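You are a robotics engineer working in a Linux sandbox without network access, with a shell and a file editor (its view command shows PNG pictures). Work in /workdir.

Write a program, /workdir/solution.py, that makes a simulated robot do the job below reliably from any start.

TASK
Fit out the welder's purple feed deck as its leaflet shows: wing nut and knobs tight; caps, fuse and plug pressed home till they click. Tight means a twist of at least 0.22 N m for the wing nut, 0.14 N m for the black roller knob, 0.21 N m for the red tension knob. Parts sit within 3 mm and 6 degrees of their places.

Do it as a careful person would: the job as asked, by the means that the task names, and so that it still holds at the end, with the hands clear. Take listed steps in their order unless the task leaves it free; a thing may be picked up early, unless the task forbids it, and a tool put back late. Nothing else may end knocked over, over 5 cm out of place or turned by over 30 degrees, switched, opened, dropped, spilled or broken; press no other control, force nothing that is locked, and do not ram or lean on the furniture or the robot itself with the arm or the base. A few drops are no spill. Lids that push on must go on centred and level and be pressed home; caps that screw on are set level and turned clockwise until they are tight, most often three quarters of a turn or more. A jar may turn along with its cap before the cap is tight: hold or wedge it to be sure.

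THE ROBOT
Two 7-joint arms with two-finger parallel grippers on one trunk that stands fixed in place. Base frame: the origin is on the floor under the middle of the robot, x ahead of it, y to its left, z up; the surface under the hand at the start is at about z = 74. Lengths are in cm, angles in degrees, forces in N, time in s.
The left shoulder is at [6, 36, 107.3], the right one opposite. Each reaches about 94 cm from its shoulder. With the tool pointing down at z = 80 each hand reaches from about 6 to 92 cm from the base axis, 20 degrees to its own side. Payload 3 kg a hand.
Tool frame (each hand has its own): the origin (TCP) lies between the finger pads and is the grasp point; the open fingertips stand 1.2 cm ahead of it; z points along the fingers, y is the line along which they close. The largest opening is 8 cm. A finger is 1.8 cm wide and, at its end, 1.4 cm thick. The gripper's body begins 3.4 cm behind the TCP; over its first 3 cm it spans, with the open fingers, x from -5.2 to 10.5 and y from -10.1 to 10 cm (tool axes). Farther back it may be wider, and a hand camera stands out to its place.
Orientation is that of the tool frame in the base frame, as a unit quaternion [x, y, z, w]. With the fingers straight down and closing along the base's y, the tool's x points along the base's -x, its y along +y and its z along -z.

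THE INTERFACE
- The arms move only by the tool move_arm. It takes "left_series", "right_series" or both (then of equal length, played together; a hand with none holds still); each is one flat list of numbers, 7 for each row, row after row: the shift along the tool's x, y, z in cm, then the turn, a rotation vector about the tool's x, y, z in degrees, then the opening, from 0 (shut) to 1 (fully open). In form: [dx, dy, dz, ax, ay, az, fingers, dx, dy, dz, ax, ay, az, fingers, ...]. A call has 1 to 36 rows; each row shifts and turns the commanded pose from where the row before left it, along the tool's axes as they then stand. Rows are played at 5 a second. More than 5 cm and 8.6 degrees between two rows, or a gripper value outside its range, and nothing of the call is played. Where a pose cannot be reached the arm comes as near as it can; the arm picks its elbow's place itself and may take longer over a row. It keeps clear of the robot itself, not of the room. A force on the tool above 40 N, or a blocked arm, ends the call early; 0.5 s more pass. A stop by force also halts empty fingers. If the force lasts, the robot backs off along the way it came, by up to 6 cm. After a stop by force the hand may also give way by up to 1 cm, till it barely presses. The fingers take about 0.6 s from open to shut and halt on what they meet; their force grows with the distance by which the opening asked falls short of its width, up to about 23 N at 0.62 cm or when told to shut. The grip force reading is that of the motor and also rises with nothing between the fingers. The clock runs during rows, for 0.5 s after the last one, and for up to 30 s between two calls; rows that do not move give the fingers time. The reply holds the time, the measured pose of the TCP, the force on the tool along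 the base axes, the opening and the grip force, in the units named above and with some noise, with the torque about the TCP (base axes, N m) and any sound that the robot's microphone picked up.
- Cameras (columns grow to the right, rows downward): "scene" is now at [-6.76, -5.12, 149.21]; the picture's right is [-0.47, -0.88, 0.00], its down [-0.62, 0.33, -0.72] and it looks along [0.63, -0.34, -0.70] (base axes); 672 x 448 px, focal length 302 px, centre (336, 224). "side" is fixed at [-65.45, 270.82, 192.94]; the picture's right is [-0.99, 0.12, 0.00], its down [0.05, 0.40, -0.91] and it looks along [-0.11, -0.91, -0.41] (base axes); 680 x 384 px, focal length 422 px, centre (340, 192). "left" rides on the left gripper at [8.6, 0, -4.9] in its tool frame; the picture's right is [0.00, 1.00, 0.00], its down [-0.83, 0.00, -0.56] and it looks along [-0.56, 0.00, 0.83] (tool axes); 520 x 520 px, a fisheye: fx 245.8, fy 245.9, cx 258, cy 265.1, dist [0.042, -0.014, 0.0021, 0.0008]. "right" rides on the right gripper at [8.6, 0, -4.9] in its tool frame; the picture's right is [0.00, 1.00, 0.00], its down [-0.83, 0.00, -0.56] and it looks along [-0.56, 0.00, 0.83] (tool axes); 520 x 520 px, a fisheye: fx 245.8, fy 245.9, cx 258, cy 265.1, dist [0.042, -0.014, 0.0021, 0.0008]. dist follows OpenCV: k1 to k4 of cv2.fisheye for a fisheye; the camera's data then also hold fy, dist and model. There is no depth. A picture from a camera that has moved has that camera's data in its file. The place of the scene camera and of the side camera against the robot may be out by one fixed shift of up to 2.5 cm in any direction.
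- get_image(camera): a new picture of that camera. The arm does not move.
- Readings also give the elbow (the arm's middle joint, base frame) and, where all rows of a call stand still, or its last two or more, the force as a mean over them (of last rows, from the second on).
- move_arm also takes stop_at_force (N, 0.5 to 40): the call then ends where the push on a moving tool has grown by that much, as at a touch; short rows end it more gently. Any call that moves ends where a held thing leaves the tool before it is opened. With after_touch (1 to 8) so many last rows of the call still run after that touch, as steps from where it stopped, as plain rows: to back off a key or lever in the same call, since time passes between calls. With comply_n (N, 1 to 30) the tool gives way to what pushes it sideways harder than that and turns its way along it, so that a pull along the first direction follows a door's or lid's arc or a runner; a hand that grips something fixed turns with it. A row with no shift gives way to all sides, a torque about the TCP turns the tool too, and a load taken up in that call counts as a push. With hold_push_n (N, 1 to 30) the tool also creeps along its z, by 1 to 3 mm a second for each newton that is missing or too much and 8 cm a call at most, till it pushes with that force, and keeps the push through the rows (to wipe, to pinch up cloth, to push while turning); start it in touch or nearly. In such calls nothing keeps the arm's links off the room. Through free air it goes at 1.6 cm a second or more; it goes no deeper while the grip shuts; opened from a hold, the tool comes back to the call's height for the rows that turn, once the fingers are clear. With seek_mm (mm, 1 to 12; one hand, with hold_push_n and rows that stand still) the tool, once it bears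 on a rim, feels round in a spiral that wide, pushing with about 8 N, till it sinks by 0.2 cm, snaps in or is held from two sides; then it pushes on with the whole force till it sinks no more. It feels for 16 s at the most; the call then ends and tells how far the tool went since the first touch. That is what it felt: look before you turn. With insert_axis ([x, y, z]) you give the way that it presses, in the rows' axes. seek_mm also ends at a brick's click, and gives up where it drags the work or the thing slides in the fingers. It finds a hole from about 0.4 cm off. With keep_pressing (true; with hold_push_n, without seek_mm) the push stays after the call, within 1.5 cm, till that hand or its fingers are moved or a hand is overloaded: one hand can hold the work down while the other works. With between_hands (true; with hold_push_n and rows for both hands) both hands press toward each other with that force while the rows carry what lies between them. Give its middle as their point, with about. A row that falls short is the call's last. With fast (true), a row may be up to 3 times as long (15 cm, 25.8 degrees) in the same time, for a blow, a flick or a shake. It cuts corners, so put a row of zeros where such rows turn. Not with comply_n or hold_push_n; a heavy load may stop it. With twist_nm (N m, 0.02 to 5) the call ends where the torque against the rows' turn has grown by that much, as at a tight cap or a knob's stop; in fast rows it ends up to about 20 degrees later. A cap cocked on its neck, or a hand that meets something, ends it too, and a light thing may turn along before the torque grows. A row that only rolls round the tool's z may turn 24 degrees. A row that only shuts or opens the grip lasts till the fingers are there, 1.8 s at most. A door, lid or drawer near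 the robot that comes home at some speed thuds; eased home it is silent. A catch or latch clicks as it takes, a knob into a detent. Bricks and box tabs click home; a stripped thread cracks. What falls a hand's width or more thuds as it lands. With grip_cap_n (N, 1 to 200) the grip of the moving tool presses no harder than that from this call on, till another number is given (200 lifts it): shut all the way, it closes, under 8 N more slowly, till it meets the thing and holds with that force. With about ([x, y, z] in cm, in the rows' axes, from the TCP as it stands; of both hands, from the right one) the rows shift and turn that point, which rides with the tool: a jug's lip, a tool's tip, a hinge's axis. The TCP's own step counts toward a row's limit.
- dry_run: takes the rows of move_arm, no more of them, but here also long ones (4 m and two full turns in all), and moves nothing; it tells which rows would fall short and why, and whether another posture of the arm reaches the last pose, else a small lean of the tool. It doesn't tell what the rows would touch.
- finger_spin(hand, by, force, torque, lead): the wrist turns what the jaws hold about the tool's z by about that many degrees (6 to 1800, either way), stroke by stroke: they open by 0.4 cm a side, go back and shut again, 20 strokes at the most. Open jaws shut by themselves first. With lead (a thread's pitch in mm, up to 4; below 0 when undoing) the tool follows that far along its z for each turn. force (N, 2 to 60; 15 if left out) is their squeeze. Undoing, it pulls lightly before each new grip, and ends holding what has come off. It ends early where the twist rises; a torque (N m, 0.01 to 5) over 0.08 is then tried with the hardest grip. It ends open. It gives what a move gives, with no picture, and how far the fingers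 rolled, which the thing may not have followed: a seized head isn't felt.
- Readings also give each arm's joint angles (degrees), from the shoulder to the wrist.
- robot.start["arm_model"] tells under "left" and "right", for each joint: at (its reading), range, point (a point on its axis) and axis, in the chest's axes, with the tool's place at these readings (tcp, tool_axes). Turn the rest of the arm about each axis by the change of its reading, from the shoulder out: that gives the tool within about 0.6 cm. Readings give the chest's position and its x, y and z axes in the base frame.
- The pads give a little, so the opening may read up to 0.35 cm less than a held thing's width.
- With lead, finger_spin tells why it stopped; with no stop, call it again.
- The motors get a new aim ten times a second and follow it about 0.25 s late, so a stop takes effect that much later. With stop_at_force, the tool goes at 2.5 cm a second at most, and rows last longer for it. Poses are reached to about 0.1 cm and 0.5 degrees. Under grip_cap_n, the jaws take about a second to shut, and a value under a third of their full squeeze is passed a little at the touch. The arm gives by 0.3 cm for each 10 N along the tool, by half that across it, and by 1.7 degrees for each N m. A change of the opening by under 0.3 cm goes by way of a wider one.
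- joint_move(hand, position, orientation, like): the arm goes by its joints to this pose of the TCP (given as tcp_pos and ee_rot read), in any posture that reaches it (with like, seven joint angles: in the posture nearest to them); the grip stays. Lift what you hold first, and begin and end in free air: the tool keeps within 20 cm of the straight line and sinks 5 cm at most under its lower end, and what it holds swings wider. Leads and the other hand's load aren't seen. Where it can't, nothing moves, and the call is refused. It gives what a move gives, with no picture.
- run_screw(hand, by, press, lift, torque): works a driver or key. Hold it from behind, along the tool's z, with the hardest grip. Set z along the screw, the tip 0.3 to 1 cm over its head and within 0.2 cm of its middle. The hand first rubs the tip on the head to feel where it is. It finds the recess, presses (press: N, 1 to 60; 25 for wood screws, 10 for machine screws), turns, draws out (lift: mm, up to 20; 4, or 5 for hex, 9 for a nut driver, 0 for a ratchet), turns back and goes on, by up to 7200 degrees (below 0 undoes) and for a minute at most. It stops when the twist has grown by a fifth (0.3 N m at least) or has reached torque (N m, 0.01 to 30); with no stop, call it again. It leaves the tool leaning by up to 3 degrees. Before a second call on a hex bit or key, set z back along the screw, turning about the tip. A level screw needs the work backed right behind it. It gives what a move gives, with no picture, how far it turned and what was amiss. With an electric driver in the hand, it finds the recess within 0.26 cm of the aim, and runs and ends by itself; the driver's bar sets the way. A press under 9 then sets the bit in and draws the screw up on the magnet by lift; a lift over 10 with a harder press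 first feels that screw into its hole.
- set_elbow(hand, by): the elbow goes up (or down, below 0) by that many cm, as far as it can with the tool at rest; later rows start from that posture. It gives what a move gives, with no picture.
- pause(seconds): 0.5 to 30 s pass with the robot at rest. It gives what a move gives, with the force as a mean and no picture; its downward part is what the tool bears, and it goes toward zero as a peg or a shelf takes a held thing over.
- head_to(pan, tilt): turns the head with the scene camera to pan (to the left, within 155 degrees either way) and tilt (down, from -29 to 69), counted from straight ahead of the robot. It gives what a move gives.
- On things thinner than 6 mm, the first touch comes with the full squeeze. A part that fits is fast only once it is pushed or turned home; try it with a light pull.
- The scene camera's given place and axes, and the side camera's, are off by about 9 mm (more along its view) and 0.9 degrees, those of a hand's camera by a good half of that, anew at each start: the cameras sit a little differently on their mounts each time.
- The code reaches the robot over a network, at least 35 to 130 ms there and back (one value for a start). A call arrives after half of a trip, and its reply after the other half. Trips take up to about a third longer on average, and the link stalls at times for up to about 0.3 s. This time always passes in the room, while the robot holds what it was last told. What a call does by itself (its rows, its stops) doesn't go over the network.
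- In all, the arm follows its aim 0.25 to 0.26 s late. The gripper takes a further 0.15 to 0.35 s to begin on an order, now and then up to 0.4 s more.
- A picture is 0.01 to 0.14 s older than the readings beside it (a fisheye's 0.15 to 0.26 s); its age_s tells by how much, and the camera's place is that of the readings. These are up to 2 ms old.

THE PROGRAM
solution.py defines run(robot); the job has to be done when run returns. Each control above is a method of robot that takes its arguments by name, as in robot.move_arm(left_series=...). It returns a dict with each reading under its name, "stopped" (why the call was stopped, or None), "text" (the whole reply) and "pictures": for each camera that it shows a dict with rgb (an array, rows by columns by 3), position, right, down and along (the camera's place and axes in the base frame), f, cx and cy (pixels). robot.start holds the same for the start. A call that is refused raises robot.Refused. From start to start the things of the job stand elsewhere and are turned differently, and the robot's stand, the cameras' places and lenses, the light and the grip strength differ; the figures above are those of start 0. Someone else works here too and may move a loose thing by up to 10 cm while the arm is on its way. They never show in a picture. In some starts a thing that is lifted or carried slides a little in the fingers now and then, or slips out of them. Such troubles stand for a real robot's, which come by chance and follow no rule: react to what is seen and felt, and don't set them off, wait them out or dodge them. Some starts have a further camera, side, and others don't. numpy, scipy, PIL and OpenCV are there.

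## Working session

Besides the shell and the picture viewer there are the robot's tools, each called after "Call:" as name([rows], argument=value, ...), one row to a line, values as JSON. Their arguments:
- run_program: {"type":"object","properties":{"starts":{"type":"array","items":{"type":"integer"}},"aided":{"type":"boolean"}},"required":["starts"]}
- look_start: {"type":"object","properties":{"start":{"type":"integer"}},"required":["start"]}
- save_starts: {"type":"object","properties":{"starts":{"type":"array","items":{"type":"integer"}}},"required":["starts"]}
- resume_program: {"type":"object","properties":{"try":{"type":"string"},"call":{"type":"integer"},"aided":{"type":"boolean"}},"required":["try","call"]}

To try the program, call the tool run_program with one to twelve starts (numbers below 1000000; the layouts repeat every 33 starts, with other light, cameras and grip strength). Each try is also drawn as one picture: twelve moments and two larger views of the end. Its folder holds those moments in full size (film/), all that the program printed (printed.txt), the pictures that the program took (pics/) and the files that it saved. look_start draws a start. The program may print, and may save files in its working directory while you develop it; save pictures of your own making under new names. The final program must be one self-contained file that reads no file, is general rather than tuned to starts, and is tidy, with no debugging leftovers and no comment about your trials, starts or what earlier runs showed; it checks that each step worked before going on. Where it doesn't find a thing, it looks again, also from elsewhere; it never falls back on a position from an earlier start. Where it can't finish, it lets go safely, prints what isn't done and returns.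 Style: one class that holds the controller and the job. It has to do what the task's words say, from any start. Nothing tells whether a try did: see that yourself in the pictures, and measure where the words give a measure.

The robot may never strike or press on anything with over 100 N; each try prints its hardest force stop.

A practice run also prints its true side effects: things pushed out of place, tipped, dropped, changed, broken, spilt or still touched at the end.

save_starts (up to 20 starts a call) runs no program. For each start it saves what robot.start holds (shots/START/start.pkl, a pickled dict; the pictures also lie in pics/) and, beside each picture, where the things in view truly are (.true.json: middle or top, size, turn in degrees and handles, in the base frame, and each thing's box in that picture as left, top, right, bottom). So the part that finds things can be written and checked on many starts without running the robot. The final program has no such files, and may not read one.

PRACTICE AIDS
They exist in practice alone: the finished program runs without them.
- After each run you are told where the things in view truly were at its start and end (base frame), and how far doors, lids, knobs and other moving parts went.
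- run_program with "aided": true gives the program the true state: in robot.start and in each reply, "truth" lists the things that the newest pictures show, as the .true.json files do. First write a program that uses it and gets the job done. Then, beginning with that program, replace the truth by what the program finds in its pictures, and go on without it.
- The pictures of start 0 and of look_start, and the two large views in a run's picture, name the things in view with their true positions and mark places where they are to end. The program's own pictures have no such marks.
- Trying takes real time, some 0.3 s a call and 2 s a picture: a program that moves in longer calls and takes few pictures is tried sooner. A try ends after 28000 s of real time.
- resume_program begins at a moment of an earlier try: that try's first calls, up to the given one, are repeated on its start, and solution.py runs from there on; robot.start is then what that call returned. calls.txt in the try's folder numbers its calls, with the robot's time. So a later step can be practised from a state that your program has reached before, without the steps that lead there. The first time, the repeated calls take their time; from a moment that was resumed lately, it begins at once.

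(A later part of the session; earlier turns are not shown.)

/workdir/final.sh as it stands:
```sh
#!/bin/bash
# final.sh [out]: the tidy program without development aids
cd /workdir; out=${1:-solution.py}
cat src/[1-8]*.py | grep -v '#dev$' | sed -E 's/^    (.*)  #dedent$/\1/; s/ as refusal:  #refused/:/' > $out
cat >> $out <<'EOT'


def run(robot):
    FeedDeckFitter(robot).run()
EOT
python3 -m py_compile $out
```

```bash
cd /workdir; ./final.sh; grep -n "#dev\|#dedent\|#refused\|self.note\|self.tell\|spy\|checkpoint\|truth\|open(" solution.py; grep -n "away" solution.py; grep -n -B3 -A3 "The same for" solution.py; python3 -m pyflakes solution.py 2>/dev/null | head; wc -l solution.py; diff <(cat v/final_b.py) solution.py | grep -c '^[<>]'; diff v/final_b.py solution.py
```

```text
1011:            self.note_rest(hand)
1284:            self.note_rest(hand)
1556:            self.note_part("spool", pose)
1565:                    self.note_part(name, pose)
1603:        self.note_part(name, guess[0])
823:    away = ndimage.distance_transform_edt(inside == 0)
824:    around = (away > 1.5) & (away < 4.5)
1353:        It keeps away from the places of the pictures in unlike."""
1709:        """Whether the hand gets round the part and away with it; notes the opening that it needs."""
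1780:        """A grasp that gets the part away from where it is, and rights it as far as may be; or None."""
1806:    def close_in(self, hand, name, opening, away, path):
1807:        """Takes the hand to a little away from the start of a path at a part, and has a close look at the part.
1811:        if not self.go(hand, shift(*HOVER * away) @ path[0], path):
1820:        self.settle(hand, shift(*HOVER * away) @ tool, within=0.08)
1875:        """Opens the fingers, notes the part as resting at the pose, and takes the hand away from it."""
2320:        """Takes the hands up and away from things, and empties them."""
908-
909-
910-def locate_leaning(spec, pose, views, covers):
911:    """The same for a part that may lean on something, about where it would rest at the pose."""
912-    middle, floor = carry(pose, spec["middle"]), carry(pose, spec["corners"])[:, 2].min()
913-    offsets = np.array(list(itertools.product(np.arange(-0.9, 1, 0.3), np.arange(-0.9, 1, 0.3), (-0.6, -0.3, 0, 0.3, 0.6))))
914-    starts = []
--
929-
930-
931-def locate_spool(middle, views, covers):
932:    """The same for the spool, which may lie, lean or stand anyhow near a point; it goes by its blue rims first."""
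933-    spec = PARTS["spool"]
934-    blues = [hue_view(view, spec["hue"], 3.0) for view in views]
935-    offsets = np.array(list(itertools.product(*[np.arange(-3, 3.1, 0.75)] * 3)))
--
1506-        return best
1507-
1508-    def sight_spool(self, chart):
1509:        """The same for the spool, in any pose."""
1510-        spec, best = PARTS["spool"], (None, 0.0)
1511-        heights = (2.5, 5.5, 9.0)
1512-        blue = ndimage.gaussian_filter([np.nan_to_num(known_mean(chart_slice(chart, height, spec["hue"]), 0)) for height in heights],
--
1638-        return None, 0.0
1639-
1640-    def search_plates(self, name, spot):
1641:        """The same for the deck's black plates, against which a dark part shows by its edges alone."""
1642-        return self.search_round(name, spot, first=(14, 14, True))
1643-
1644-    def search_post(self, name, spot):
1645:        """The same for the part's own post or socket."""
1646-        spec, seat = PARTS[name], self.on_deck() @ PARTS[name]["seat"]
1647-        views = self.look_round(spot + spec["height"] * UP, 13 + spec["radius"], 3)
1648-        pose, merit = self.pose_on_post(name, seat, views)
2362 solution.py
103
463,464c463,465
< def shape(solids, hue, period, tinted=(0,)):
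<     """A thing to look for. Its tinted solids have the hue; it looks the same after a turn by period (0: round)."""
---
> def shape(solids, hue, period, tinted=(0,), labels=()):
>     """A thing to look for. Its tinted solids have the hue, but for where its labels cover them.
>     It looks the same after a turn by period (0: round)."""
466c467,468
<     return {"solids": solids, "hue": np.array(hue, np.float32), "tinted": tinted, "period": period, "corners": corners,
---
>     return {"solids": solids, "hue": np.array(hue, np.float32), "tinted": [solids[index] for index in tinted],
>             "labels": [solids[index] for index in labels], "period": period, "corners": corners,
472c474
<          two_sided=False, tinted=(0,)):
---
>          two_sided=False, **looks):
475c477
<     return dict(shape(solids, hue, period, tinted), grips=grips, seat=shift(*place, seat) @ turn(z=yaw), travel=entry - seat,
---
>     return dict(shape(solids, hue, period, **looks), grips=grips, seat=shift(*place, seat) @ turn(z=yaw), travel=entry - seat,
504a507
> WING_SWEEP = [solid(circle(radius), low, high) for radius, low, high in ((1.1, 0, 0.3), (2.1, 0.2, 0.8), (2.7, 0.7, 2.8))]
545c548
<                  [grip(1.2, 2.2, length=1.6), grip(1.6, 2.2, 90, length=1.2)], FUSE, 4.0, 5.4, "click", yaw=90),
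---
>                  [grip(1.2, 2.2, length=1.6), grip(1.6, 2.2, 90, length=1.2)], FUSE, 4.0, 5.4, "click", yaw=90, labels=(2,)),
874,875c877,878
<     for view, index in itertools.product(views, spec["tinted"]):
<         colours, seen = unwarp(view, inner_points(spec["solids"][index], pose), covers)
---
>     for view, piece in itertools.product(views, spec["tinted"]):
>         colours, seen = unwarp(view, inner_points(piece, pose), [*covers, (spec["labels"], pose)])
1078c1081,1082
<         """Works off the play in the joints till the measured pose is the goal."""
---
>         """Works off the play in the joints till the measured pose is the goal, or the hand bears on something."""
>         start = self.force(hand)
1086c1090
<             if self.slide(hand, aim, stop_at_force=10):
---
>             if self.slide(hand, aim, stop_at_force=10) or np.linalg.norm(self.force(hand) - start) > 7:
1526c1530,1536
<         """Notes where a part rests. Of the spool's two faces, the one toward the robot is to go up."""
---
>         """Notes where a part rests, in place of the clutter for which it may have been taken.
>         Of the spool's two faces, the one toward the robot is to go up."""
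>         middle = carry(pose, PARTS[name]["middle"])
>         for other in self.vague():
>             low, high = self.things[other]["low"], self.things[other]["high"]
>             if other != "unseen" and np.hypot(*((low + high) / 2 - middle)[:2]) < PARTS[name]["radius"] + 1:
>                 del self.things[other]
1638,1639c1648,1649
<         height, merit = self.height_on_post(name, seat, views)
<         return shift(z=height) @ seat, merit * (merit > LIKELY)
---
>         pose, merit = self.pose_on_post(name, seat, views)
>         return pose, merit * (merit > LIKELY)
1647,1648c1657,1658
<     def height_on_post(self, name, seat, views):
<         """How far above its seat the pictures show a part, and how well it fits there."""
---
>     def pose_on_post(self, name, seat, views):
>         """The pose, on or over its seat, in which the pictures show a part; and how well it fits there."""
1654c1664
<         return pose[2, 3] - seat[2, 3], share * min(1.0, hue_share(spec, pose, views, covers) / 0.55)
---
>         return pose, share * min(1.0, hue_share(spec, pose, views, covers) / 0.55)
2149,2153c2159,2172
<         """Runs the held nut or knob down its thread by half turns, tightens it and lets go."""
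<         held = self.held[hand]
<         name, spec = held["name"], PARTS[held["name"]]
<         yaw, opening = split_turn(self.pose(hand))[1], max(held["width"] + 0.7, spec["clear"])
<         seated = tool_pose((*target[:2, 3], (target @ inverse(held["seat"]))[2, 3]), yaw)
---
>         """Screws the held nut or knob on."""
>         name = self.held[hand]["name"]
>         seated = tool_pose((*target[:2, 3], (target @ inverse(self.held[hand]["seat"]))[2, 3]), split_turn(self.pose(hand))[1])
>         self.catch_thread(hand)
>         self.held[hand] = None
>         self.add_thing(name, PARTS[name]["solids"], target)
>         self.tighten(hand, name, seated, PARTS[name]["travel"])
> 
>     def tighten(self, hand, name, seated, height):
>         """Runs a nut or knob down its thread from that height by half turns, tightens it and lets go.
>         Once it is down, a half turn begins with the tool at seated."""
>         spec, yaw = PARTS[name], split_turn(seated)[1]
>         width = spec["grips"][0]["width"]
>         opening = max(width + 0.7, spec["clear"])
2158,2160d2176
<         self.catch_thread(hand)
<         self.held[hand] = None
<         self.add_thing(name, spec["solids"], target)
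2166c2182
<             self.settle(hand, shift(z=max(0.0, spec["travel"] - stroke * spec["pitch"] * STROKE / 360)) @ seated, within=0.07)
---
>             self.settle(hand, shift(z=max(0.0, height - stroke * spec["pitch"] * STROKE / 360)) @ seated, within=0.07)
2168c2184
<             if self.width(hand) < 0.5 * held["width"]:
---
>             if self.width(hand) < 0.5 * width:
2208c2224,2225
<         """Checks by sight that a part sits on its seat, from more sides if one picture leaves a doubt."""
---
>         """Checks by sight that a part sits on its seat, from more sides if one picture leaves a doubt.
>         The wing nut is given a wide berth from then on, since a touch could turn it loose."""
2210,2211c2227,2228
<         height, merit = self.height_on_post(name, seat, views)
<         if height > 0.25 or merit < 0.45:
---
>         pose, merit = self.pose_on_post(name, seat, views)
>         if (pose - seat)[2, 3] > 0.25 or merit < 0.45:
2213c2230,2231
<             height, merit = self.height_on_post(name, seat, views)
---
>             pose, merit = self.pose_on_post(name, seat, views)
>         height = (pose - seat)[2, 3]
2216a2235,2236
>             if name == "wing nut":
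>                 self.add_thing(name, WING_SWEEP, seat @ turn(z=yaw_of(pose) - yaw_of(seat)))
2282a2303,2318
>     def keep_tight(self):
>         """Looks whether the wing nut has turned since it was tightened, and if so tightens it again."""
>         name, spec, tight = "wing nut", PARTS["wing nut"], self.things["wing nut"]["pose"]
>         pose, merit = self.pose_on_post(name, tight, self.look_round(carry(tight, [0, 0, spec["height"]]), 15, 2))
>         if merit < 0.35:
>             raise Trouble(f"the {name} is not to be made out")
>         if abs(wrap(yaw_of(pose) - yaw_of(tight), 180)) < 3:
>             return
>         for hand, side in itertools.product(HANDS, (0, 180)):
>             tool = tool_pose(carry(tight, spec["grips"][0]["frame"][:3, 3]) + 0.5 * UP, yaw_of(pose) + side)
>             self.set_fingers(hand, spec["clear"])
>             if self.go(hand, shift(z=HOVER) @ tool, [tool @ turn(z=angle) for angle in range(0, STROKE + 1, 15)]):
>                 self.move_by(hand, -HOVER * UP, step=0.25, stop_at_force=4)
>                 return self.tighten(hand, name, tool, 0.0)
>         raise Trouble(f"no hand finds a way to the {name}")
> 
2313a2350,2351
>             self.persist(self.keep_tight, attempts=3)
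>             print("All parts are fitted.")
2315c2353,2354
<             print(f"Giving up: {failure}.")
---
>             left = [name for name in PARTS if name not in self.mounted] or ["the last check of the wing nut"]
>             print(f"Giving up: {failure}. Not done: {', '.join(left)}.")
2320,2321d2358
<         left = [name for name in PARTS if name not in self.mounted]
<         print("Not done: " + ", ".join(left) + "." if left else "All parts are fitted.")
```

Call:
run_program(starts=[170,171,148,149,150,151,152,153,154,155,156,157])

```text
start 170: the program ran to its end; ended at 1748 s after 1119 calls; force stops 0; side effects: none; picture: runs/055_start170/film.png
truly, at the start (base frame, cm): brake washer middle [53.2, 8.5, 75.5], turned -90.0 degrees; blue wire spool middle [59.3, 4.5, 79.5], turned -90.0 degrees; spool washer middle [52.6, 0.6, 75.5], turned -88.0 degrees; spool collar middle [68.3, -1.7, 74.7], turned -123.0 degrees; drive roller middle [43.4, -16.1, 74.6], turned -126.0 degrees; inlet guide middle [32.6, -33.5, 75.6], turned -88.0 degrees; outlet guide middle [68.9, -55.3, 75.6], turned -64.0 degrees; pressure arm middle [65.3, -42.2, 75.3], turned -19.0 degrees; idler bearing middle [76.5, -47.3, 74.4], turned -135.0 degrees; wing nut middle [39.9, 8.6, 75.2], turned -148.0 degrees; black roller knob middle [38.9, -49.5, 74.9], turned 118.0 degrees; yellow bearing cap middle [45.2, -34.5, 74.6], turned -142.0 degrees; green pivot cap middle [40.0, -42.6, 74.6], turned 32.0 degrees; red tension knob middle [73.9, -34.1, 75.3], turned -177.0 degrees; orange fuse middle [87.0, -40.2, 75.3], turned 99.0 degrees; polarity plug middle [50.7, -48.2, 75.8], turned 58.0 degrees
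truly, at the end (base frame, cm): blue wire spool middle [60.2, -12.7, 82.4], turned 0.0 degrees; spool washer middle [60.2, -12.8, 84.8], turned -132.0 degrees; spool collar middle [60.2, -12.7, 85.7], turned -108.0 degrees; drive roller middle [58.5, -28.4, 80.6], turned -90.0 degrees; inlet guide middle [60.0, -24.6, 79.6], turned -90.0 degrees; outlet guide middle [60.0, -32.4, 79.6], turned 90.0 degrees; pressure arm middle [62.0, -28.5, 80.5], turned -90.0 degrees; wing nut middle [60.2, -12.8, 87.6], turned -15.0 degrees; black roller knob middle [58.5, -28.5, 82.1], turned -106.0 degrees; green pivot cap middle [62.5, -23.5, 80.9], turned -102.0 degrees; red tension knob middle [62.5, -33.5, 81.5], turned -69.0 degrees; orange fuse middle [53.3, -24.8, 79.3], turned 90.0 degrees; polarity plug middle [53.3, -31.3, 80.0], turned 90.0 degrees; stop pin middle [52.7, 31.0, 76.9], turned -90.0 degrees; stop pin middle [52.7, 25.8, 76.9], turned -90.0 degrees; stop pin middle [57.9, 31.0, 76.9], turned -90.0 degrees
Trying again: the right hand finds no way to the place of the collar.
Trying again: the fuse has to be reached in another way.
All parts are fitted.

start 171: the program ran to its end; ended at 1412 s after 854 calls; force stops 0; side effects: none; picture: runs/055_start171/film.png
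truly, at the start (base frame, cm): brake washer middle [53.2, 8.5, 75.5], turned -90.0 degrees; blue wire spool middle [59.3, 4.5, 79.5], turned -90.0 degrees; spool washer middle [52.9, 0.7, 75.5], turned -94.0 degrees; spool collar middle [80.3, 4.7, 74.7], turned 55.0 degrees; drive roller middle [73.9, -29.9, 74.6], turned 13.0 degrees; inlet guide middle [72.2, -50.2, 75.6], turned 57.0 degrees; outlet guide middle [81.9, -48.9, 75.6], turned -97.0 degrees; pressure arm middle [41.2, -30.7, 75.3], turned -73.0 degrees; idler bearing middle [69.1, -40.5, 74.4], turned 73.0 degrees; wing nut middle [67.8, 12.6, 75.2], turned -137.0 degrees; black roller knob middle [32.5, -35.3, 74.9], turned 85.0 degrees; yellow bearing cap middle [80.1, -40.8, 74.6], turned -110.0 degrees; green pivot cap middle [44.6, -47.5, 74.6], turned 12.0 degrees; red tension knob middle [62.1, -45.7, 75.3], turned -90.0 degrees; orange fuse middle [48.5, -23.7, 75.3], turned 100.0 degrees; polarity plug middle [58.3, -41.8, 75.8], turned -175.0 degrees
truly, at the end (base frame, cm): blue wire spool middle [60.2, -12.8, 82.4], turned 3.0 degrees; spool washer middle [60.1, -12.8, 84.8], turned -140.0 degrees; spool collar middle [60.1, -12.9, 85.7], turned 70.0 degrees; drive roller middle [58.5, -28.5, 80.6], turned -1.0 degrees; inlet guide middle [60.0, -24.6, 79.6], turned -90.0 degrees; outlet guide middle [60.0, -32.4, 79.6], turned -90.0 degrees; pressure arm middle [61.9, -28.5, 80.5], turned -90.0 degrees; wing nut middle [60.2, -12.8, 87.6], turned -16.0 degrees; black roller knob middle [58.4, -28.5, 82.1], turned 121.0 degrees; green pivot cap middle [62.4, -23.5, 80.9], turned 57.0 degrees; red tension knob middle [62.4, -33.5, 81.5], turned 14.0 degrees; orange fuse middle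 [53.2, -24.8, 79.3], turned 90.0 degrees; polarity plug middle [53.2, -31.4, 80.0], turned -90.0 degrees; stop pin middle [52.7, 31.0, 76.9], turned -90.0 degrees; stop pin middle [52.7, 25.8, 76.9], turned -90.0 degrees; stop pin middle [57.9, 31.0, 76.9], turned -90.0 degrees
Trying again: the left hand finds no way to the black knob.
Trying again: the plug has to be reached in another way.
All parts are fitted.

start 148: the program ran to its end; ended at 1512 s after 971 calls; force stops 1, the hardest at 40 N; side effects: none; picture: runs/055_start148/film.png
truly, at the start (base frame, cm): brake washer middle [63.2, 8.5, 75.5], turned -90.0 degrees; blue wire spool middle [69.3, 4.5, 79.5], turned -90.0 degrees; spool washer middle [63.2, 1.0, 75.5], turned -90.0 degrees; spool collar middle [51.0, 1.2, 74.7], turned -77.0 degrees; drive roller middle [62.7, -45.0, 74.6], turned 27.0 degrees; inlet guide middle [69.2, -50.1, 75.6], turned -82.0 degrees; outlet guide middle [56.4, -45.1, 75.6], turned -113.0 degrees; pressure arm middle [43.2, -31.6, 75.3], turned -155.0 degrees; idler bearing middle [82.2, -7.9, 74.4], turned -122.0 degrees; wing nut middle [78.6, 1.7, 75.2], turned -98.0 degrees; black roller knob middle [80.7, -50.9, 74.9], turned -97.0 degrees; yellow bearing cap middle [82.9, -25.3, 74.6], turned 119.0 degrees; green pivot cap middle [84.5, -55.5, 74.6], turned 41.0 degrees; red tension knob middle [81.0, -42.9, 75.3], turned -149.0 degrees; orange fuse middle [90.1, -43.7, 75.3], turned -54.0 degrees; polarity plug middle [82.7, -36.8, 75.8], turned 168.0 degrees
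truly, at the end (base frame, cm): blue wire spool middle [70.2, -12.7, 82.4], turned 0.0 degrees; spool washer middle [70.2, -12.7, 84.8], turned -135.0 degrees; spool collar middle [70.2, -12.7, 85.7], turned -62.0 degrees; drive roller middle [68.5, -28.4, 80.6], turned 0.0 degrees; inlet guide middle [70.0, -24.5, 79.6], turned 90.0 degrees; outlet guide middle [70.0, -32.3, 79.6], turned -90.0 degrees; pressure arm middle [72.0, -28.4, 80.5], turned -90.0 degrees; idler bearing middle [71.3, -28.5, 80.6], turned -102.0 degrees; wing nut middle [70.2, -12.8, 87.6], turned -36.0 degrees; black roller knob middle [68.5, -28.5, 82.1], turned 60.0 degrees; green pivot cap middle [72.5, -23.5, 81.0], turned 161.0 degrees; red tension knob middle [72.5, -33.5, 81.5], turned -34.0 degrees; orange fuse middle [63.3, -24.7, 79.3], turned -90.0 degrees; polarity plug middle [63.3, -31.4, 80.0], turned 90.0 degrees; stop pin middle [62.7, 31.0, 76.9], turned -90.0 degrees; stop pin middle [62.7, 25.8, 76.9], turned -90.0 degrees
All parts are fitted.

start 149: the program ran to its end; ended at 1488 s after 977 calls; force stops 0; side effects: none; picture: runs/055_start149/film.png
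truly, at the start (base frame, cm): brake washer middle [58.2, 13.5, 75.5], turned -90.0 degrees; blue wire spool middle [64.3, 9.5, 79.5], turned -90.0 degrees; spool washer middle [58.2, 6.0, 75.5], turned -90.0 degrees; spool collar middle [82.5, -15.7, 74.7], turned 51.0 degrees; drive roller middle [78.1, -27.1, 74.6], turned 82.0 degrees; inlet guide middle [49.2, -17.5, 75.6], turned 153.0 degrees; outlet guide middle [48.1, -28.8, 75.6], turned -152.0 degrees; pressure arm middle [43.0, -24.0, 75.3], turned 0.0 degrees; idler bearing middle [48.5, -45.7, 74.4], turned -111.0 degrees; wing nut middle [51.8, -1.1, 75.2], turned 116.0 degrees; black roller knob middle [77.1, -41.1, 74.9], turned 32.0 degrees; yellow bearing cap middle [84.4, -41.5, 74.6], turned -154.0 degrees; green pivot cap middle [69.8, -51.5, 74.6], turned 40.0 degrees; red tension knob middle [83.2, -45.9, 75.3], turned 19.0 degrees; orange fuse middle [68.1, -45.9, 75.3], turned 64.0 degrees; polarity plug middle [70.6, -36.5, 75.8], turned -29.0 degrees
truly, at the end (base frame, cm): blue wire spool middle [65.2, -7.8, 82.4], turned 2.0 degrees; spool washer middle [65.2, -7.9, 84.8], turned -135.0 degrees; spool collar middle [65.2, -7.8, 85.7], turned 65.0 degrees; drive roller middle [63.4, -23.5, 80.6], turned 90.0 degrees; inlet guide middle [64.9, -19.6, 79.6], turned -90.0 degrees; outlet guide middle [64.9, -27.5, 79.6], turned -90.0 degrees; pressure arm middle [66.9, -23.5, 80.5], turned -90.0 degrees; idler bearing middle [66.2, -23.5, 80.6], turned -159.0 degrees; wing nut middle [65.2, -7.8, 87.6], turned -17.0 degrees; black roller knob middle [63.4, -23.5, 82.1], turned 136.0 degrees; green pivot cap middle [67.5, -18.5, 80.9], turned 160.0 degrees; red tension knob middle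 [67.4, -28.5, 81.5], turned -174.0 degrees; orange fuse middle [58.3, -19.8, 79.3], turned -91.0 degrees; polarity plug middle [58.2, -26.4, 80.0], turned 90.0 degrees; stop pin middle [57.7, 36.0, 76.9], turned -90.0 degrees; stop pin middle [57.7, 30.8, 76.9], turned -90.0 degrees
All parts are fitted.

start 150: the program ran to its end; ended at 1148 s after 630 calls; force stops 0; side effects: none; picture: runs/055_start150/film.png
truly, at the start (base frame, cm): brake washer middle [53.2, -1.5, 75.5], turned -90.0 degrees; blue wire spool middle [59.3, -5.5, 79.5], turned -90.0 degrees; spool washer middle [52.8, -7.4, 75.5], turned -87.0 degrees; spool collar middle [73.3, -17.8, 74.7], turned -56.0 degrees; drive roller middle [43.7, -42.7, 74.6], turned 137.0 degrees; inlet guide middle [92.5, -55.2, 75.6], turned 11.0 degrees; outlet guide middle [55.2, -55.0, 75.6], turned 78.0 degrees; pressure arm middle [74.2, -34.9, 75.3], turned 85.0 degrees; idler bearing middle [60.8, -61.7, 74.4], turned -122.0 degrees; wing nut middle [70.6, -11.4, 75.2], turned -85.0 degrees; black roller knob middle [38.7, -52.3, 74.9], turned -15.0 degrees; yellow bearing cap middle [62.1, -56.6, 74.6], turned 141.0 degrees; green pivot cap middle [65.3, -49.1, 74.6], turned 175.0 degrees; red tension knob middle [69.5, -64.6, 75.3], turned 67.0 degrees; orange fuse middle [59.5, -50.8, 75.3], turned -153.0 degrees; polarity plug middle [40.9, -57.9, 75.8], turned 18.0 degrees
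truly, at the end (base frame, cm): blue wire spool middle [60.1, -22.7, 82.4], turned 1.0 degrees; spool washer middle [60.1, -22.8, 84.8], turned -12.0 degrees; spool collar middle [60.1, -22.8, 85.7], turned -27.0 degrees; drive roller middle [58.4, -38.4, 80.6], turned 180.0 degrees; outlet guide middle [55.2, -55.0, 75.6], turned 78.0 degrees; pressure arm middle [74.2, -34.9, 75.3], turned 85.0 degrees; idler bearing middle [60.8, -61.7, 74.4], turned -122.0 degrees; wing nut middle [60.2, -22.8, 87.6], turned 162.0 degrees; black roller knob middle [58.5, -38.5, 82.1], turned 99.0 degrees; yellow bearing cap middle [62.1, -56.6, 74.6], turned 141.0 degrees; green pivot cap middle [65.3, -49.1, 74.6], turned 175.0 degrees; red tension knob middle [69.5, -64.6, 75.3], turned 67.0 degrees; orange fuse middle [59.5, -50.8, 75.3], turned -153.0 degrees; polarity plug middle [40.9, -57.9, 75.8], turned 18.0 degrees; stop pin middle [52.7, 21.0, 76.9], turned -90.0 degrees; feed deck middle [59.7, -31.0, 80.6], turned -90.0 degrees
Trying again: the fingers did not close on the inlet guide.
Trying again: no hand gets round the inlet guide.
Giving up: the inlet guide is not to be found. Not done: inlet guide, outlet guide, pressure arm, idler bearing, green cap, yellow cap, red knob, fuse, plug.

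start 151: the program ran to its end; ended at 521 s after 280 calls; force stops 0; side effects: none; picture: runs/055_start151/film.png
truly, at the start (base frame, cm): brake washer middle [63.2, 13.5, 75.5], turned -90.0 degrees; blue wire spool middle [69.3, 9.5, 79.5], turned -90.0 degrees; spool washer middle [63.7, 5.6, 75.5], turned -90.0 degrees; spool collar middle [81.8, 3.5, 74.7], turned -167.0 degrees; drive roller middle [82.3, -20.3, 74.6], turned -63.0 degrees; inlet guide middle [55.8, -49.4, 75.6], turned -159.0 degrees; outlet guide middle [56.3, -16.0, 75.6], turned 60.0 degrees; pressure arm middle [70.3, -41.2, 75.3], turned -108.0 degrees; idler bearing middle [52.9, -25.1, 74.4], turned -114.0 degrees; wing nut middle [80.7, 10.1, 75.2], turned 164.0 degrees; black roller knob middle [80.5, -36.7, 74.9], turned 91.0 degrees; yellow bearing cap middle [56.6, -35.8, 74.6], turned -44.0 degrees; green pivot cap middle [84.4, -32.4, 74.6], turned -93.0 degrees; red tension knob middle [82.6, -26.8, 75.3], turned 149.0 degrees; orange fuse middle [88.3, -47.6, 75.3], turned -105.0 degrees; polarity plug middle [61.4, -36.6, 75.8], turned 140.0 degrees
truly, at the end (base frame, cm): brake washer middle [70.2, -7.8, 80.0], turned 90.0 degrees; blue wire spool middle [78.5, 15.8, 76.2], turned -123.0 degrees; spool washer middle [63.7, 5.6, 75.5], turned -90.0 degrees; spool collar middle [82.5, 1.5, 74.7], turned -177.0 degrees; drive roller middle [82.3, -20.3, 74.6], turned -63.0 degrees; inlet guide middle [55.8, -49.4, 75.6], turned -159.0 degrees; outlet guide middle [56.3, -16.0, 75.6], turned 60.0 degrees; pressure arm middle [70.3, -41.2, 75.3], turned -108.0 degrees; idler bearing middle [52.9, -25.1, 74.4], turned -114.0 degrees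; wing nut middle [93.0, 13.8, 74.8], turned 110.0 degrees; black roller knob middle [80.5, -36.7, 74.9], turned 91.0 degrees; red tension knob middle [82.6, -26.8, 75.3], turned 149.0 degrees; orange fuse middle [88.3, -47.6, 75.3], turned -105.0 degrees; polarity plug middle [61.4, -36.6, 75.8], turned 140.0 degrees; stop pin middle [62.7, 36.0, 76.9], turned -90.0 degrees; stop pin middle [62.7, 30.8, 76.9], turned -90.0 degrees
Trying again: the spool slipped out of the fingers.
Trying again: the spool slipped out of the fingers.
Trying again: no hand gets round the spool.
Trying again: no hand gets round the spool.
Trying again: no hand gets round the spool.
Trying again: no hand gets round the spool.
Trying again: no hand gets round the spool.
Trying again: no hand gets round the spool.
Giving up: the troubles do not end. Not done: spool, spool washer, collar, wing nut, drive roller, black knob, inlet guide, outlet guide, pressure arm, idler bearing, green cap, yellow cap, red knob, fuse, plug.

start 152: the program ran to its end; ended at 1228 s after 765 calls; force stops 0; side effects: none; picture: runs/055_start152/film.png
truly, at the start (base frame, cm): brake washer middle [58.0, 8.6, 75.5], turned -87.0 degrees; blue wire spool middle [64.3, 4.5, 79.5], turned -90.0 degrees; spool washer middle [58.5, 0.8, 75.5], turned -93.0 degrees; spool collar middle [49.4, -28.7, 74.7], turned 94.0 degrees; drive roller middle [52.7, -48.4, 74.6], turned -33.0 degrees; inlet guide middle [79.4, -36.7, 75.6], turned -87.0 degrees; outlet guide middle [58.4, -44.1, 75.6], turned -109.0 degrees; pressure arm middle [90.0, -42.4, 75.3], turned 97.0 degrees; idler bearing middle [78.4, -19.1, 74.4], turned -68.0 degrees; wing nut middle [50.0, -7.7, 75.2], turned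 -36.0 degrees; black roller knob middle [63.7, -46.4, 74.9], turned -155.0 degrees; yellow bearing cap middle [81.5, -23.3, 74.6], turned 158.0 degrees; green pivot cap middle [83.5, -37.8, 74.6], turned 118.0 degrees; red tension knob middle [81.4, -9.5, 75.3], turned -113.0 degrees; orange fuse middle [72.3, -44.0, 75.3], turned 174.0 degrees; polarity plug middle [87.0, -52.5, 75.8], turned -37.0 degrees
truly, at the end (base frame, cm): blue wire spool middle [65.2, -12.8, 82.4], turned 3.0 degrees; spool washer middle [65.2, -12.8, 84.8], turned -139.0 degrees; spool collar middle [65.2, -12.9, 85.7], turned 108.0 degrees; drive roller middle [63.4, -28.5, 80.6], turned 1.0 degrees; inlet guide middle [65.0, -24.6, 79.6], turned 90.0 degrees; outlet guide middle [65.0, -32.4, 79.6], turned -90.0 degrees; pressure arm middle [66.9, -28.5, 80.5], turned -90.0 degrees; wing nut middle [65.2, -12.8, 87.6], turned 159.0 degrees; black roller knob middle [63.4, -28.5, 82.1], turned -51.0 degrees; green pivot cap middle [67.5, -23.5, 80.9], turned 163.0 degrees; red tension knob middle [67.4, -33.5, 81.5], turned -9.0 degrees; orange fuse middle [58.3, -24.8, 79.3], turned -91.0 degrees; polarity plug middle [58.2, -31.4, 80.0], turned 90.0 degrees; stop pin middle [57.7, 31.0, 76.9], turned -90.0 degrees; stop pin middle [57.7, 25.8, 76.9], turned -90.0 degrees; stop pin middle [62.9, 31.0, 76.9], turned -90.0 degrees
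All parts are fitted.

start 153: the program ran to its end; ended at 1394 s after 867 calls; force stops 0; side effects: none; picture: runs/055_start153/film.png
truly, at the start (base frame, cm): brake washer middle [58.2, 8.5, 75.5], turned -90.0 degrees; blue wire spool middle [64.3, 4.5, 79.5], turned -90.0 degrees; spool washer middle [58.2, 2.7, 75.5], turned -78.0 degrees; spool collar middle [78.0, -7.0, 74.7], turned 35.0 degrees; drive roller middle [68.4, -56.3, 74.6], turned -69.0 degrees; inlet guide middle [62.8, -46.9, 75.6], turned 165.0 degrees; outlet guide middle [47.6, -35.2, 75.6], turned 5.0 degrees; pressure arm middle [73.2, -46.5, 75.3], turned -91.0 degrees; idler bearing middle [92.9, -49.7, 74.4], turned -173.0 degrees; wing nut middle [71.9, 6.6, 75.2], turned -143.0 degrees; black roller knob middle [80.9, -49.8, 74.9], turned -82.0 degrees; yellow bearing cap middle [55.7, -48.0, 74.6], turned -114.0 degrees; green pivot cap middle [41.9, -43.0, 74.6], turned 21.0 degrees; red tension knob middle [80.5, -25.4, 75.3], turned 80.0 degrees; orange fuse middle [89.5, -42.7, 75.3], turned -50.0 degrees; polarity plug middle [62.9, -42.0, 75.8], turned 111.0 degrees
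truly, at the end (base frame, cm): blue wire spool middle [65.2, -12.7, 82.4], turned 7.0 degrees; spool washer middle [65.2, -12.7, 84.8], turned 1.0 degrees; spool collar middle [65.1, -12.8, 85.7], turned 60.0 degrees; drive roller middle [63.4, -28.5, 80.6], turned 0.0 degrees; inlet guide middle [65.0, -24.5, 79.6], turned 90.0 degrees; outlet guide middle [64.9, -32.3, 79.6], turned 90.0 degrees; pressure arm middle [66.9, -28.5, 80.5], turned -90.0 degrees; idler bearing middle [66.3, -28.5, 80.6], turned -165.0 degrees; wing nut middle [65.2, -12.8, 87.6], turned -17.0 degrees; black roller knob middle [63.5, -28.5, 82.1], turned 72.0 degrees; yellow bearing cap middle [66.3, -28.5, 81.7], turned -44.0 degrees; green pivot cap middle [67.5, -23.5, 80.9], turned 66.0 degrees; red tension knob middle [67.5, -33.5, 81.5], turned -173.0 degrees; orange fuse middle [58.3, -24.8, 79.3], turned -89.0 degrees; polarity plug middle [58.3, -31.4, 80.0], turned -90.0 degrees; stop pin middle [57.7, 31.0, 76.9], turned -90.0 degrees
Trying again: the spool washer slipped out of the fingers.
Trying again: the collar slipped out of the fingers.
Trying again: the drive roller slipped out of the fingers.
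All parts are fitted.

start 154: the program ran to its end; ended at 1377 s after 897 calls; force stops 0; side effects: none; picture: runs/055_start154/film.png
truly, at the start (base frame, cm): brake washer middle [58.3, 13.5, 75.5], turned -90.0 degrees; blue wire spool middle [64.3, 9.5, 79.5], turned -90.0 degrees; spool washer middle [57.6, 6.8, 75.5], turned -88.0 degrees; spool collar middle [76.8, 6.0, 74.7], turned -88.0 degrees; drive roller middle [75.2, -36.2, 74.6], turned -33.0 degrees; inlet guide middle [54.6, -46.0, 75.6], turned 28.0 degrees; outlet guide middle [51.4, -18.8, 75.6], turned 130.0 degrees; pressure arm middle [89.9, -46.5, 75.3], turned -118.0 degrees; idler bearing middle [77.7, -16.3, 74.4], turned 16.0 degrees; wing nut middle [38.6, 6.0, 75.2], turned -128.0 degrees; black roller knob middle [60.9, -42.1, 74.9], turned 69.0 degrees; yellow bearing cap middle [63.1, -34.7, 74.6], turned -154.0 degrees; green pivot cap middle [39.3, -42.9, 74.6], turned 23.0 degrees; red tension knob middle [75.6, -46.7, 75.3], turned -168.0 degrees; orange fuse middle [77.8, -11.4, 75.3], turned 31.0 degrees; polarity plug middle [77.3, -26.9, 75.8], turned -39.0 degrees
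truly, at the end (base frame, cm): blue wire spool middle [65.2, -7.8, 82.4], turned 0.0 degrees; spool washer middle [65.2, -7.8, 84.8], turned -7.0 degrees; spool collar middle [65.2, -7.9, 85.7], turned -73.0 degrees; drive roller middle [63.5, -23.6, 80.6], turned -1.0 degrees; inlet guide middle [65.0, -19.6, 79.6], turned -90.0 degrees; outlet guide middle [64.9, -27.5, 79.6], turned -90.0 degrees; pressure arm middle [66.9, -23.6, 80.5], turned -90.0 degrees; wing nut middle [65.2, -7.8, 87.6], turned -18.0 degrees; black roller knob middle [63.5, -23.5, 82.1], turned 174.0 degrees; green pivot cap middle [67.5, -18.5, 80.9], turned -3.0 degrees; red tension knob middle [67.4, -28.5, 81.5], turned 0.0 degrees; orange fuse middle [58.3, -19.8, 79.3], turned 89.0 degrees; polarity plug middle [58.2, -26.4, 80.0], turned 90.0 degrees; stop pin middle [57.7, 36.0, 76.9], turned -90.0 degrees; stop pin middle [57.7, 30.8, 76.9], turned -90.0 degrees; stop pin middle [57.7, 25.6, 76.9], turned -90.0 degrees
All parts are fitted.

start 155: the program ran to its end; ended at 1348 s after 864 calls; force stops 0; side effects: none; picture: runs/055_start155/film.png
truly, at the start (base frame, cm): brake washer middle [53.2, 3.5, 75.5], turned -90.0 degrees; blue wire spool middle [59.3, -0.5, 79.5], turned -90.0 degrees; spool washer middle [53.2, -4.0, 75.5], turned -90.0 degrees; spool collar middle [68.7, -1.7, 74.7], turned 123.0 degrees; drive roller middle [50.3, -45.7, 74.6], turned -96.0 degrees; inlet guide middle [64.5, -54.0, 75.6], turned -122.0 degrees; outlet guide middle [60.0, -50.9, 75.6], turned -109.0 degrees; pressure arm middle [82.4, -54.2, 75.3], turned 111.0 degrees; idler bearing middle [62.1, -61.5, 74.4], turned 149.0 degrees; wing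 nut middle [69.5, 5.2, 75.2], turned 15.0 degrees; black roller knob middle [69.6, -57.2, 74.9], turned -169.0 degrees; yellow bearing cap middle [39.4, -27.5, 74.6], turned 13.0 degrees; green pivot cap middle [73.9, -37.8, 74.6], turned -162.0 degrees; red tension knob middle [66.2, -47.3, 75.3], turned 67.0 degrees; orange fuse middle [72.4, -42.2, 75.3], turned -52.0 degrees; polarity plug middle [74.4, -46.2, 75.8], turned -24.0 degrees
truly, at the end (base frame, cm): blue wire spool middle [60.2, -17.8, 82.4], turned 4.0 degrees; spool washer middle [60.2, -17.8, 84.8], turned -134.0 degrees; spool collar middle [60.2, -17.9, 85.7], turned 139.0 degrees; drive roller middle [58.5, -33.5, 80.6], turned -90.0 degrees; inlet guide middle [60.0, -29.6, 79.6], turned -90.0 degrees; outlet guide middle [60.0, -37.4, 79.6], turned -90.0 degrees; pressure arm middle [61.9, -33.5, 80.5], turned -90.0 degrees; wing nut middle [60.2, -17.8, 87.6], turned 162.0 degrees; black roller knob middle [58.5, -33.5, 82.1], turned 2.0 degrees; green pivot cap middle [62.5, -28.5, 80.9], turned -118.0 degrees; red tension knob middle [62.5, -38.5, 81.5], turned 177.0 degrees; orange fuse middle [53.3, -29.8, 79.3], turned 90.0 degrees; polarity plug middle [53.3, -36.4, 80.0], turned 90.0 degrees; stop pin middle [52.7, 26.0, 76.9], turned -90.0 degrees; stop pin middle [52.7, 20.8, 76.9], turned -90.0 degrees; stop pin middle [57.9, 26.0, 76.9], turned -90.0 degrees
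Trying again: the spool washer slipped out of the fingers.
Trying again: the drive roller slipped out of the fingers.
All parts are fitted.

start 156: the program ran to its end; ended at 1260 s after 844 calls; force stops 1, the hardest at 40 N; side effects: none; picture: runs/055_start156/film.png
truly, at the start (base frame, cm): brake washer middle [58.2, 13.5, 75.5], turned -90.0 degrees; blue wire spool middle [64.3, 9.5, 79.5], turned -90.0 degrees; spool washer middle [58.6, 5.8, 75.5], turned -89.0 degrees; spool collar middle [45.4, 9.6, 74.7], turned 88.0 degrees; drive roller middle [76.7, -20.6, 74.6], turned 115.0 degrees; inlet guide middle [83.8, -27.0, 75.6], turned 131.0 degrees; outlet guide middle [41.2, -37.6, 75.6], turned 23.0 degrees; pressure arm middle [45.7, -17.6, 75.3], turned -85.0 degrees; idler bearing middle [70.1, -35.0, 74.4], turned 43.0 degrees; wing nut middle [46.2, -2.3, 75.2], turned -17.0 degrees; black roller knob middle [75.8, -39.9, 74.9], turned 26.0 degrees; yellow bearing cap middle [81.1, -46.2, 74.6], turned 39.0 degrees; green pivot cap middle [83.6, -31.4, 74.6], turned 118.0 degrees; red tension knob middle [81.7, -38.1, 75.3], turned 109.0 degrees; orange fuse middle [47.2, -37.7, 75.3], turned 26.0 degrees; polarity plug middle [64.8, -45.3, 75.8], turned 109.0 degrees
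truly, at the end (base frame, cm): blue wire spool middle [65.2, -7.8, 82.4], turned 0.0 degrees; spool washer middle [65.2, -7.8, 84.8], turned -74.0 degrees; spool collar middle [65.1, -7.9, 85.7], turned 103.0 degrees; drive roller middle [63.5, -23.5, 80.6], turned 90.0 degrees; inlet guide middle [64.9, -19.6, 79.6], turned -90.0 degrees; outlet guide middle [64.9, -27.4, 79.6], turned 90.0 degrees; pressure arm middle [66.9, -23.5, 80.5], turned -90.0 degrees; wing nut middle [65.2, -7.8, 87.6], turned 157.0 degrees; black roller knob middle [63.4, -23.5, 82.1], turned 126.0 degrees; green pivot cap middle [67.4, -18.5, 80.9], turned 163.0 degrees; red tension knob middle [67.4, -28.5, 81.5], turned -143.0 degrees; orange fuse middle [58.2, -19.8, 79.3], turned 90.0 degrees; polarity plug middle [58.2, -26.4, 80.0], turned -90.0 degrees; stop pin middle [57.7, 36.0, 76.9], turned -90.0 degrees; stop pin middle [57.7, 30.8, 76.9], turned -90.0 degrees; stop pin middle [57.7, 25.6, 76.9], turned -90.0 degrees
Trying again: the fingers did not close on the idler bearing.
All parts are fitted.

start 157: the program ran to its end; ended at 1397 s after 835 calls; force stops 1, the hardest at 40 N; side effects: none; picture: runs/055_start157/film.png
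truly, at the start (base frame, cm): brake washer middle [53.2, 8.5, 75.5], turned -90.0 degrees; blue wire spool middle [59.3, 4.5, 79.5], turned -90.0 degrees; spool washer middle [53.2, 1.0, 75.5], turned -90.0 degrees; spool collar middle [69.7, 11.1, 74.7], turned 153.0 degrees; drive roller middle [45.5, -23.3, 74.6], turned -52.0 degrees; inlet guide middle [73.5, -53.1, 75.6], turned -88.0 degrees; outlet guide middle [72.0, -33.8, 75.6], turned 108.0 degrees; pressure arm middle [65.4, -48.5, 75.3], turned -93.0 degrees; idler bearing middle [54.0, -45.1, 74.4], turned -162.0 degrees; wing nut middle [73.2, -19.7, 75.2], turned -127.0 degrees; black roller knob middle [39.2, -32.4, 74.9], turned -165.0 degrees; yellow bearing cap middle [60.1, -46.9, 74.6], turned -77.0 degrees; green pivot cap middle [74.8, -38.4, 74.6], turned -147.0 degrees; red tension knob middle [48.8, -43.8, 75.3], turned 76.0 degrees; orange fuse middle [38.9, -45.3, 75.3], turned -92.0 degrees; polarity plug middle [73.6, -47.4, 75.8], turned 38.0 degrees
truly, at the end (base frame, cm): blue wire spool middle [60.2, -12.8, 82.4], turned -1.0 degrees; spool washer middle [60.2, -12.8, 84.8], turned -16.0 degrees; spool collar middle [60.2, -12.8, 85.7], turned 93.0 degrees; drive roller middle [58.5, -28.5, 80.6], turned 0.0 degrees; inlet guide middle [60.0, -24.6, 79.6], turned 90.0 degrees; outlet guide middle [60.0, -32.4, 79.6], turned -90.0 degrees; pressure arm middle [62.0, -28.5, 80.5], turned -90.0 degrees; wing nut middle [60.2, -12.8, 87.6], turned -21.0 degrees; black roller knob middle [58.5, -28.5, 82.1], turned -60.0 degrees; green pivot cap middle [62.5, -23.5, 80.9], turned -102.0 degrees; red tension knob middle [62.5, -33.5, 81.5], turned -172.0 degrees; orange fuse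 middle [53.3, -24.8, 79.3], turned 89.0 degrees; polarity plug middle [53.3, -31.4, 80.0], turned 90.0 degrees; stop pin middle [52.7, 31.0, 76.9], turned -90.0 degrees; stop pin middle [52.7, 25.8, 76.9], turned -90.0 degrees; stop pin middle [57.9, 31.0, 76.9], turned -90.0 degrees
Trying again: the drive roller is not where it was.
All parts are fitted.
```

```bash
cd /workdir; cp solution.py v/final_c.py
```

```text
(no output)
```

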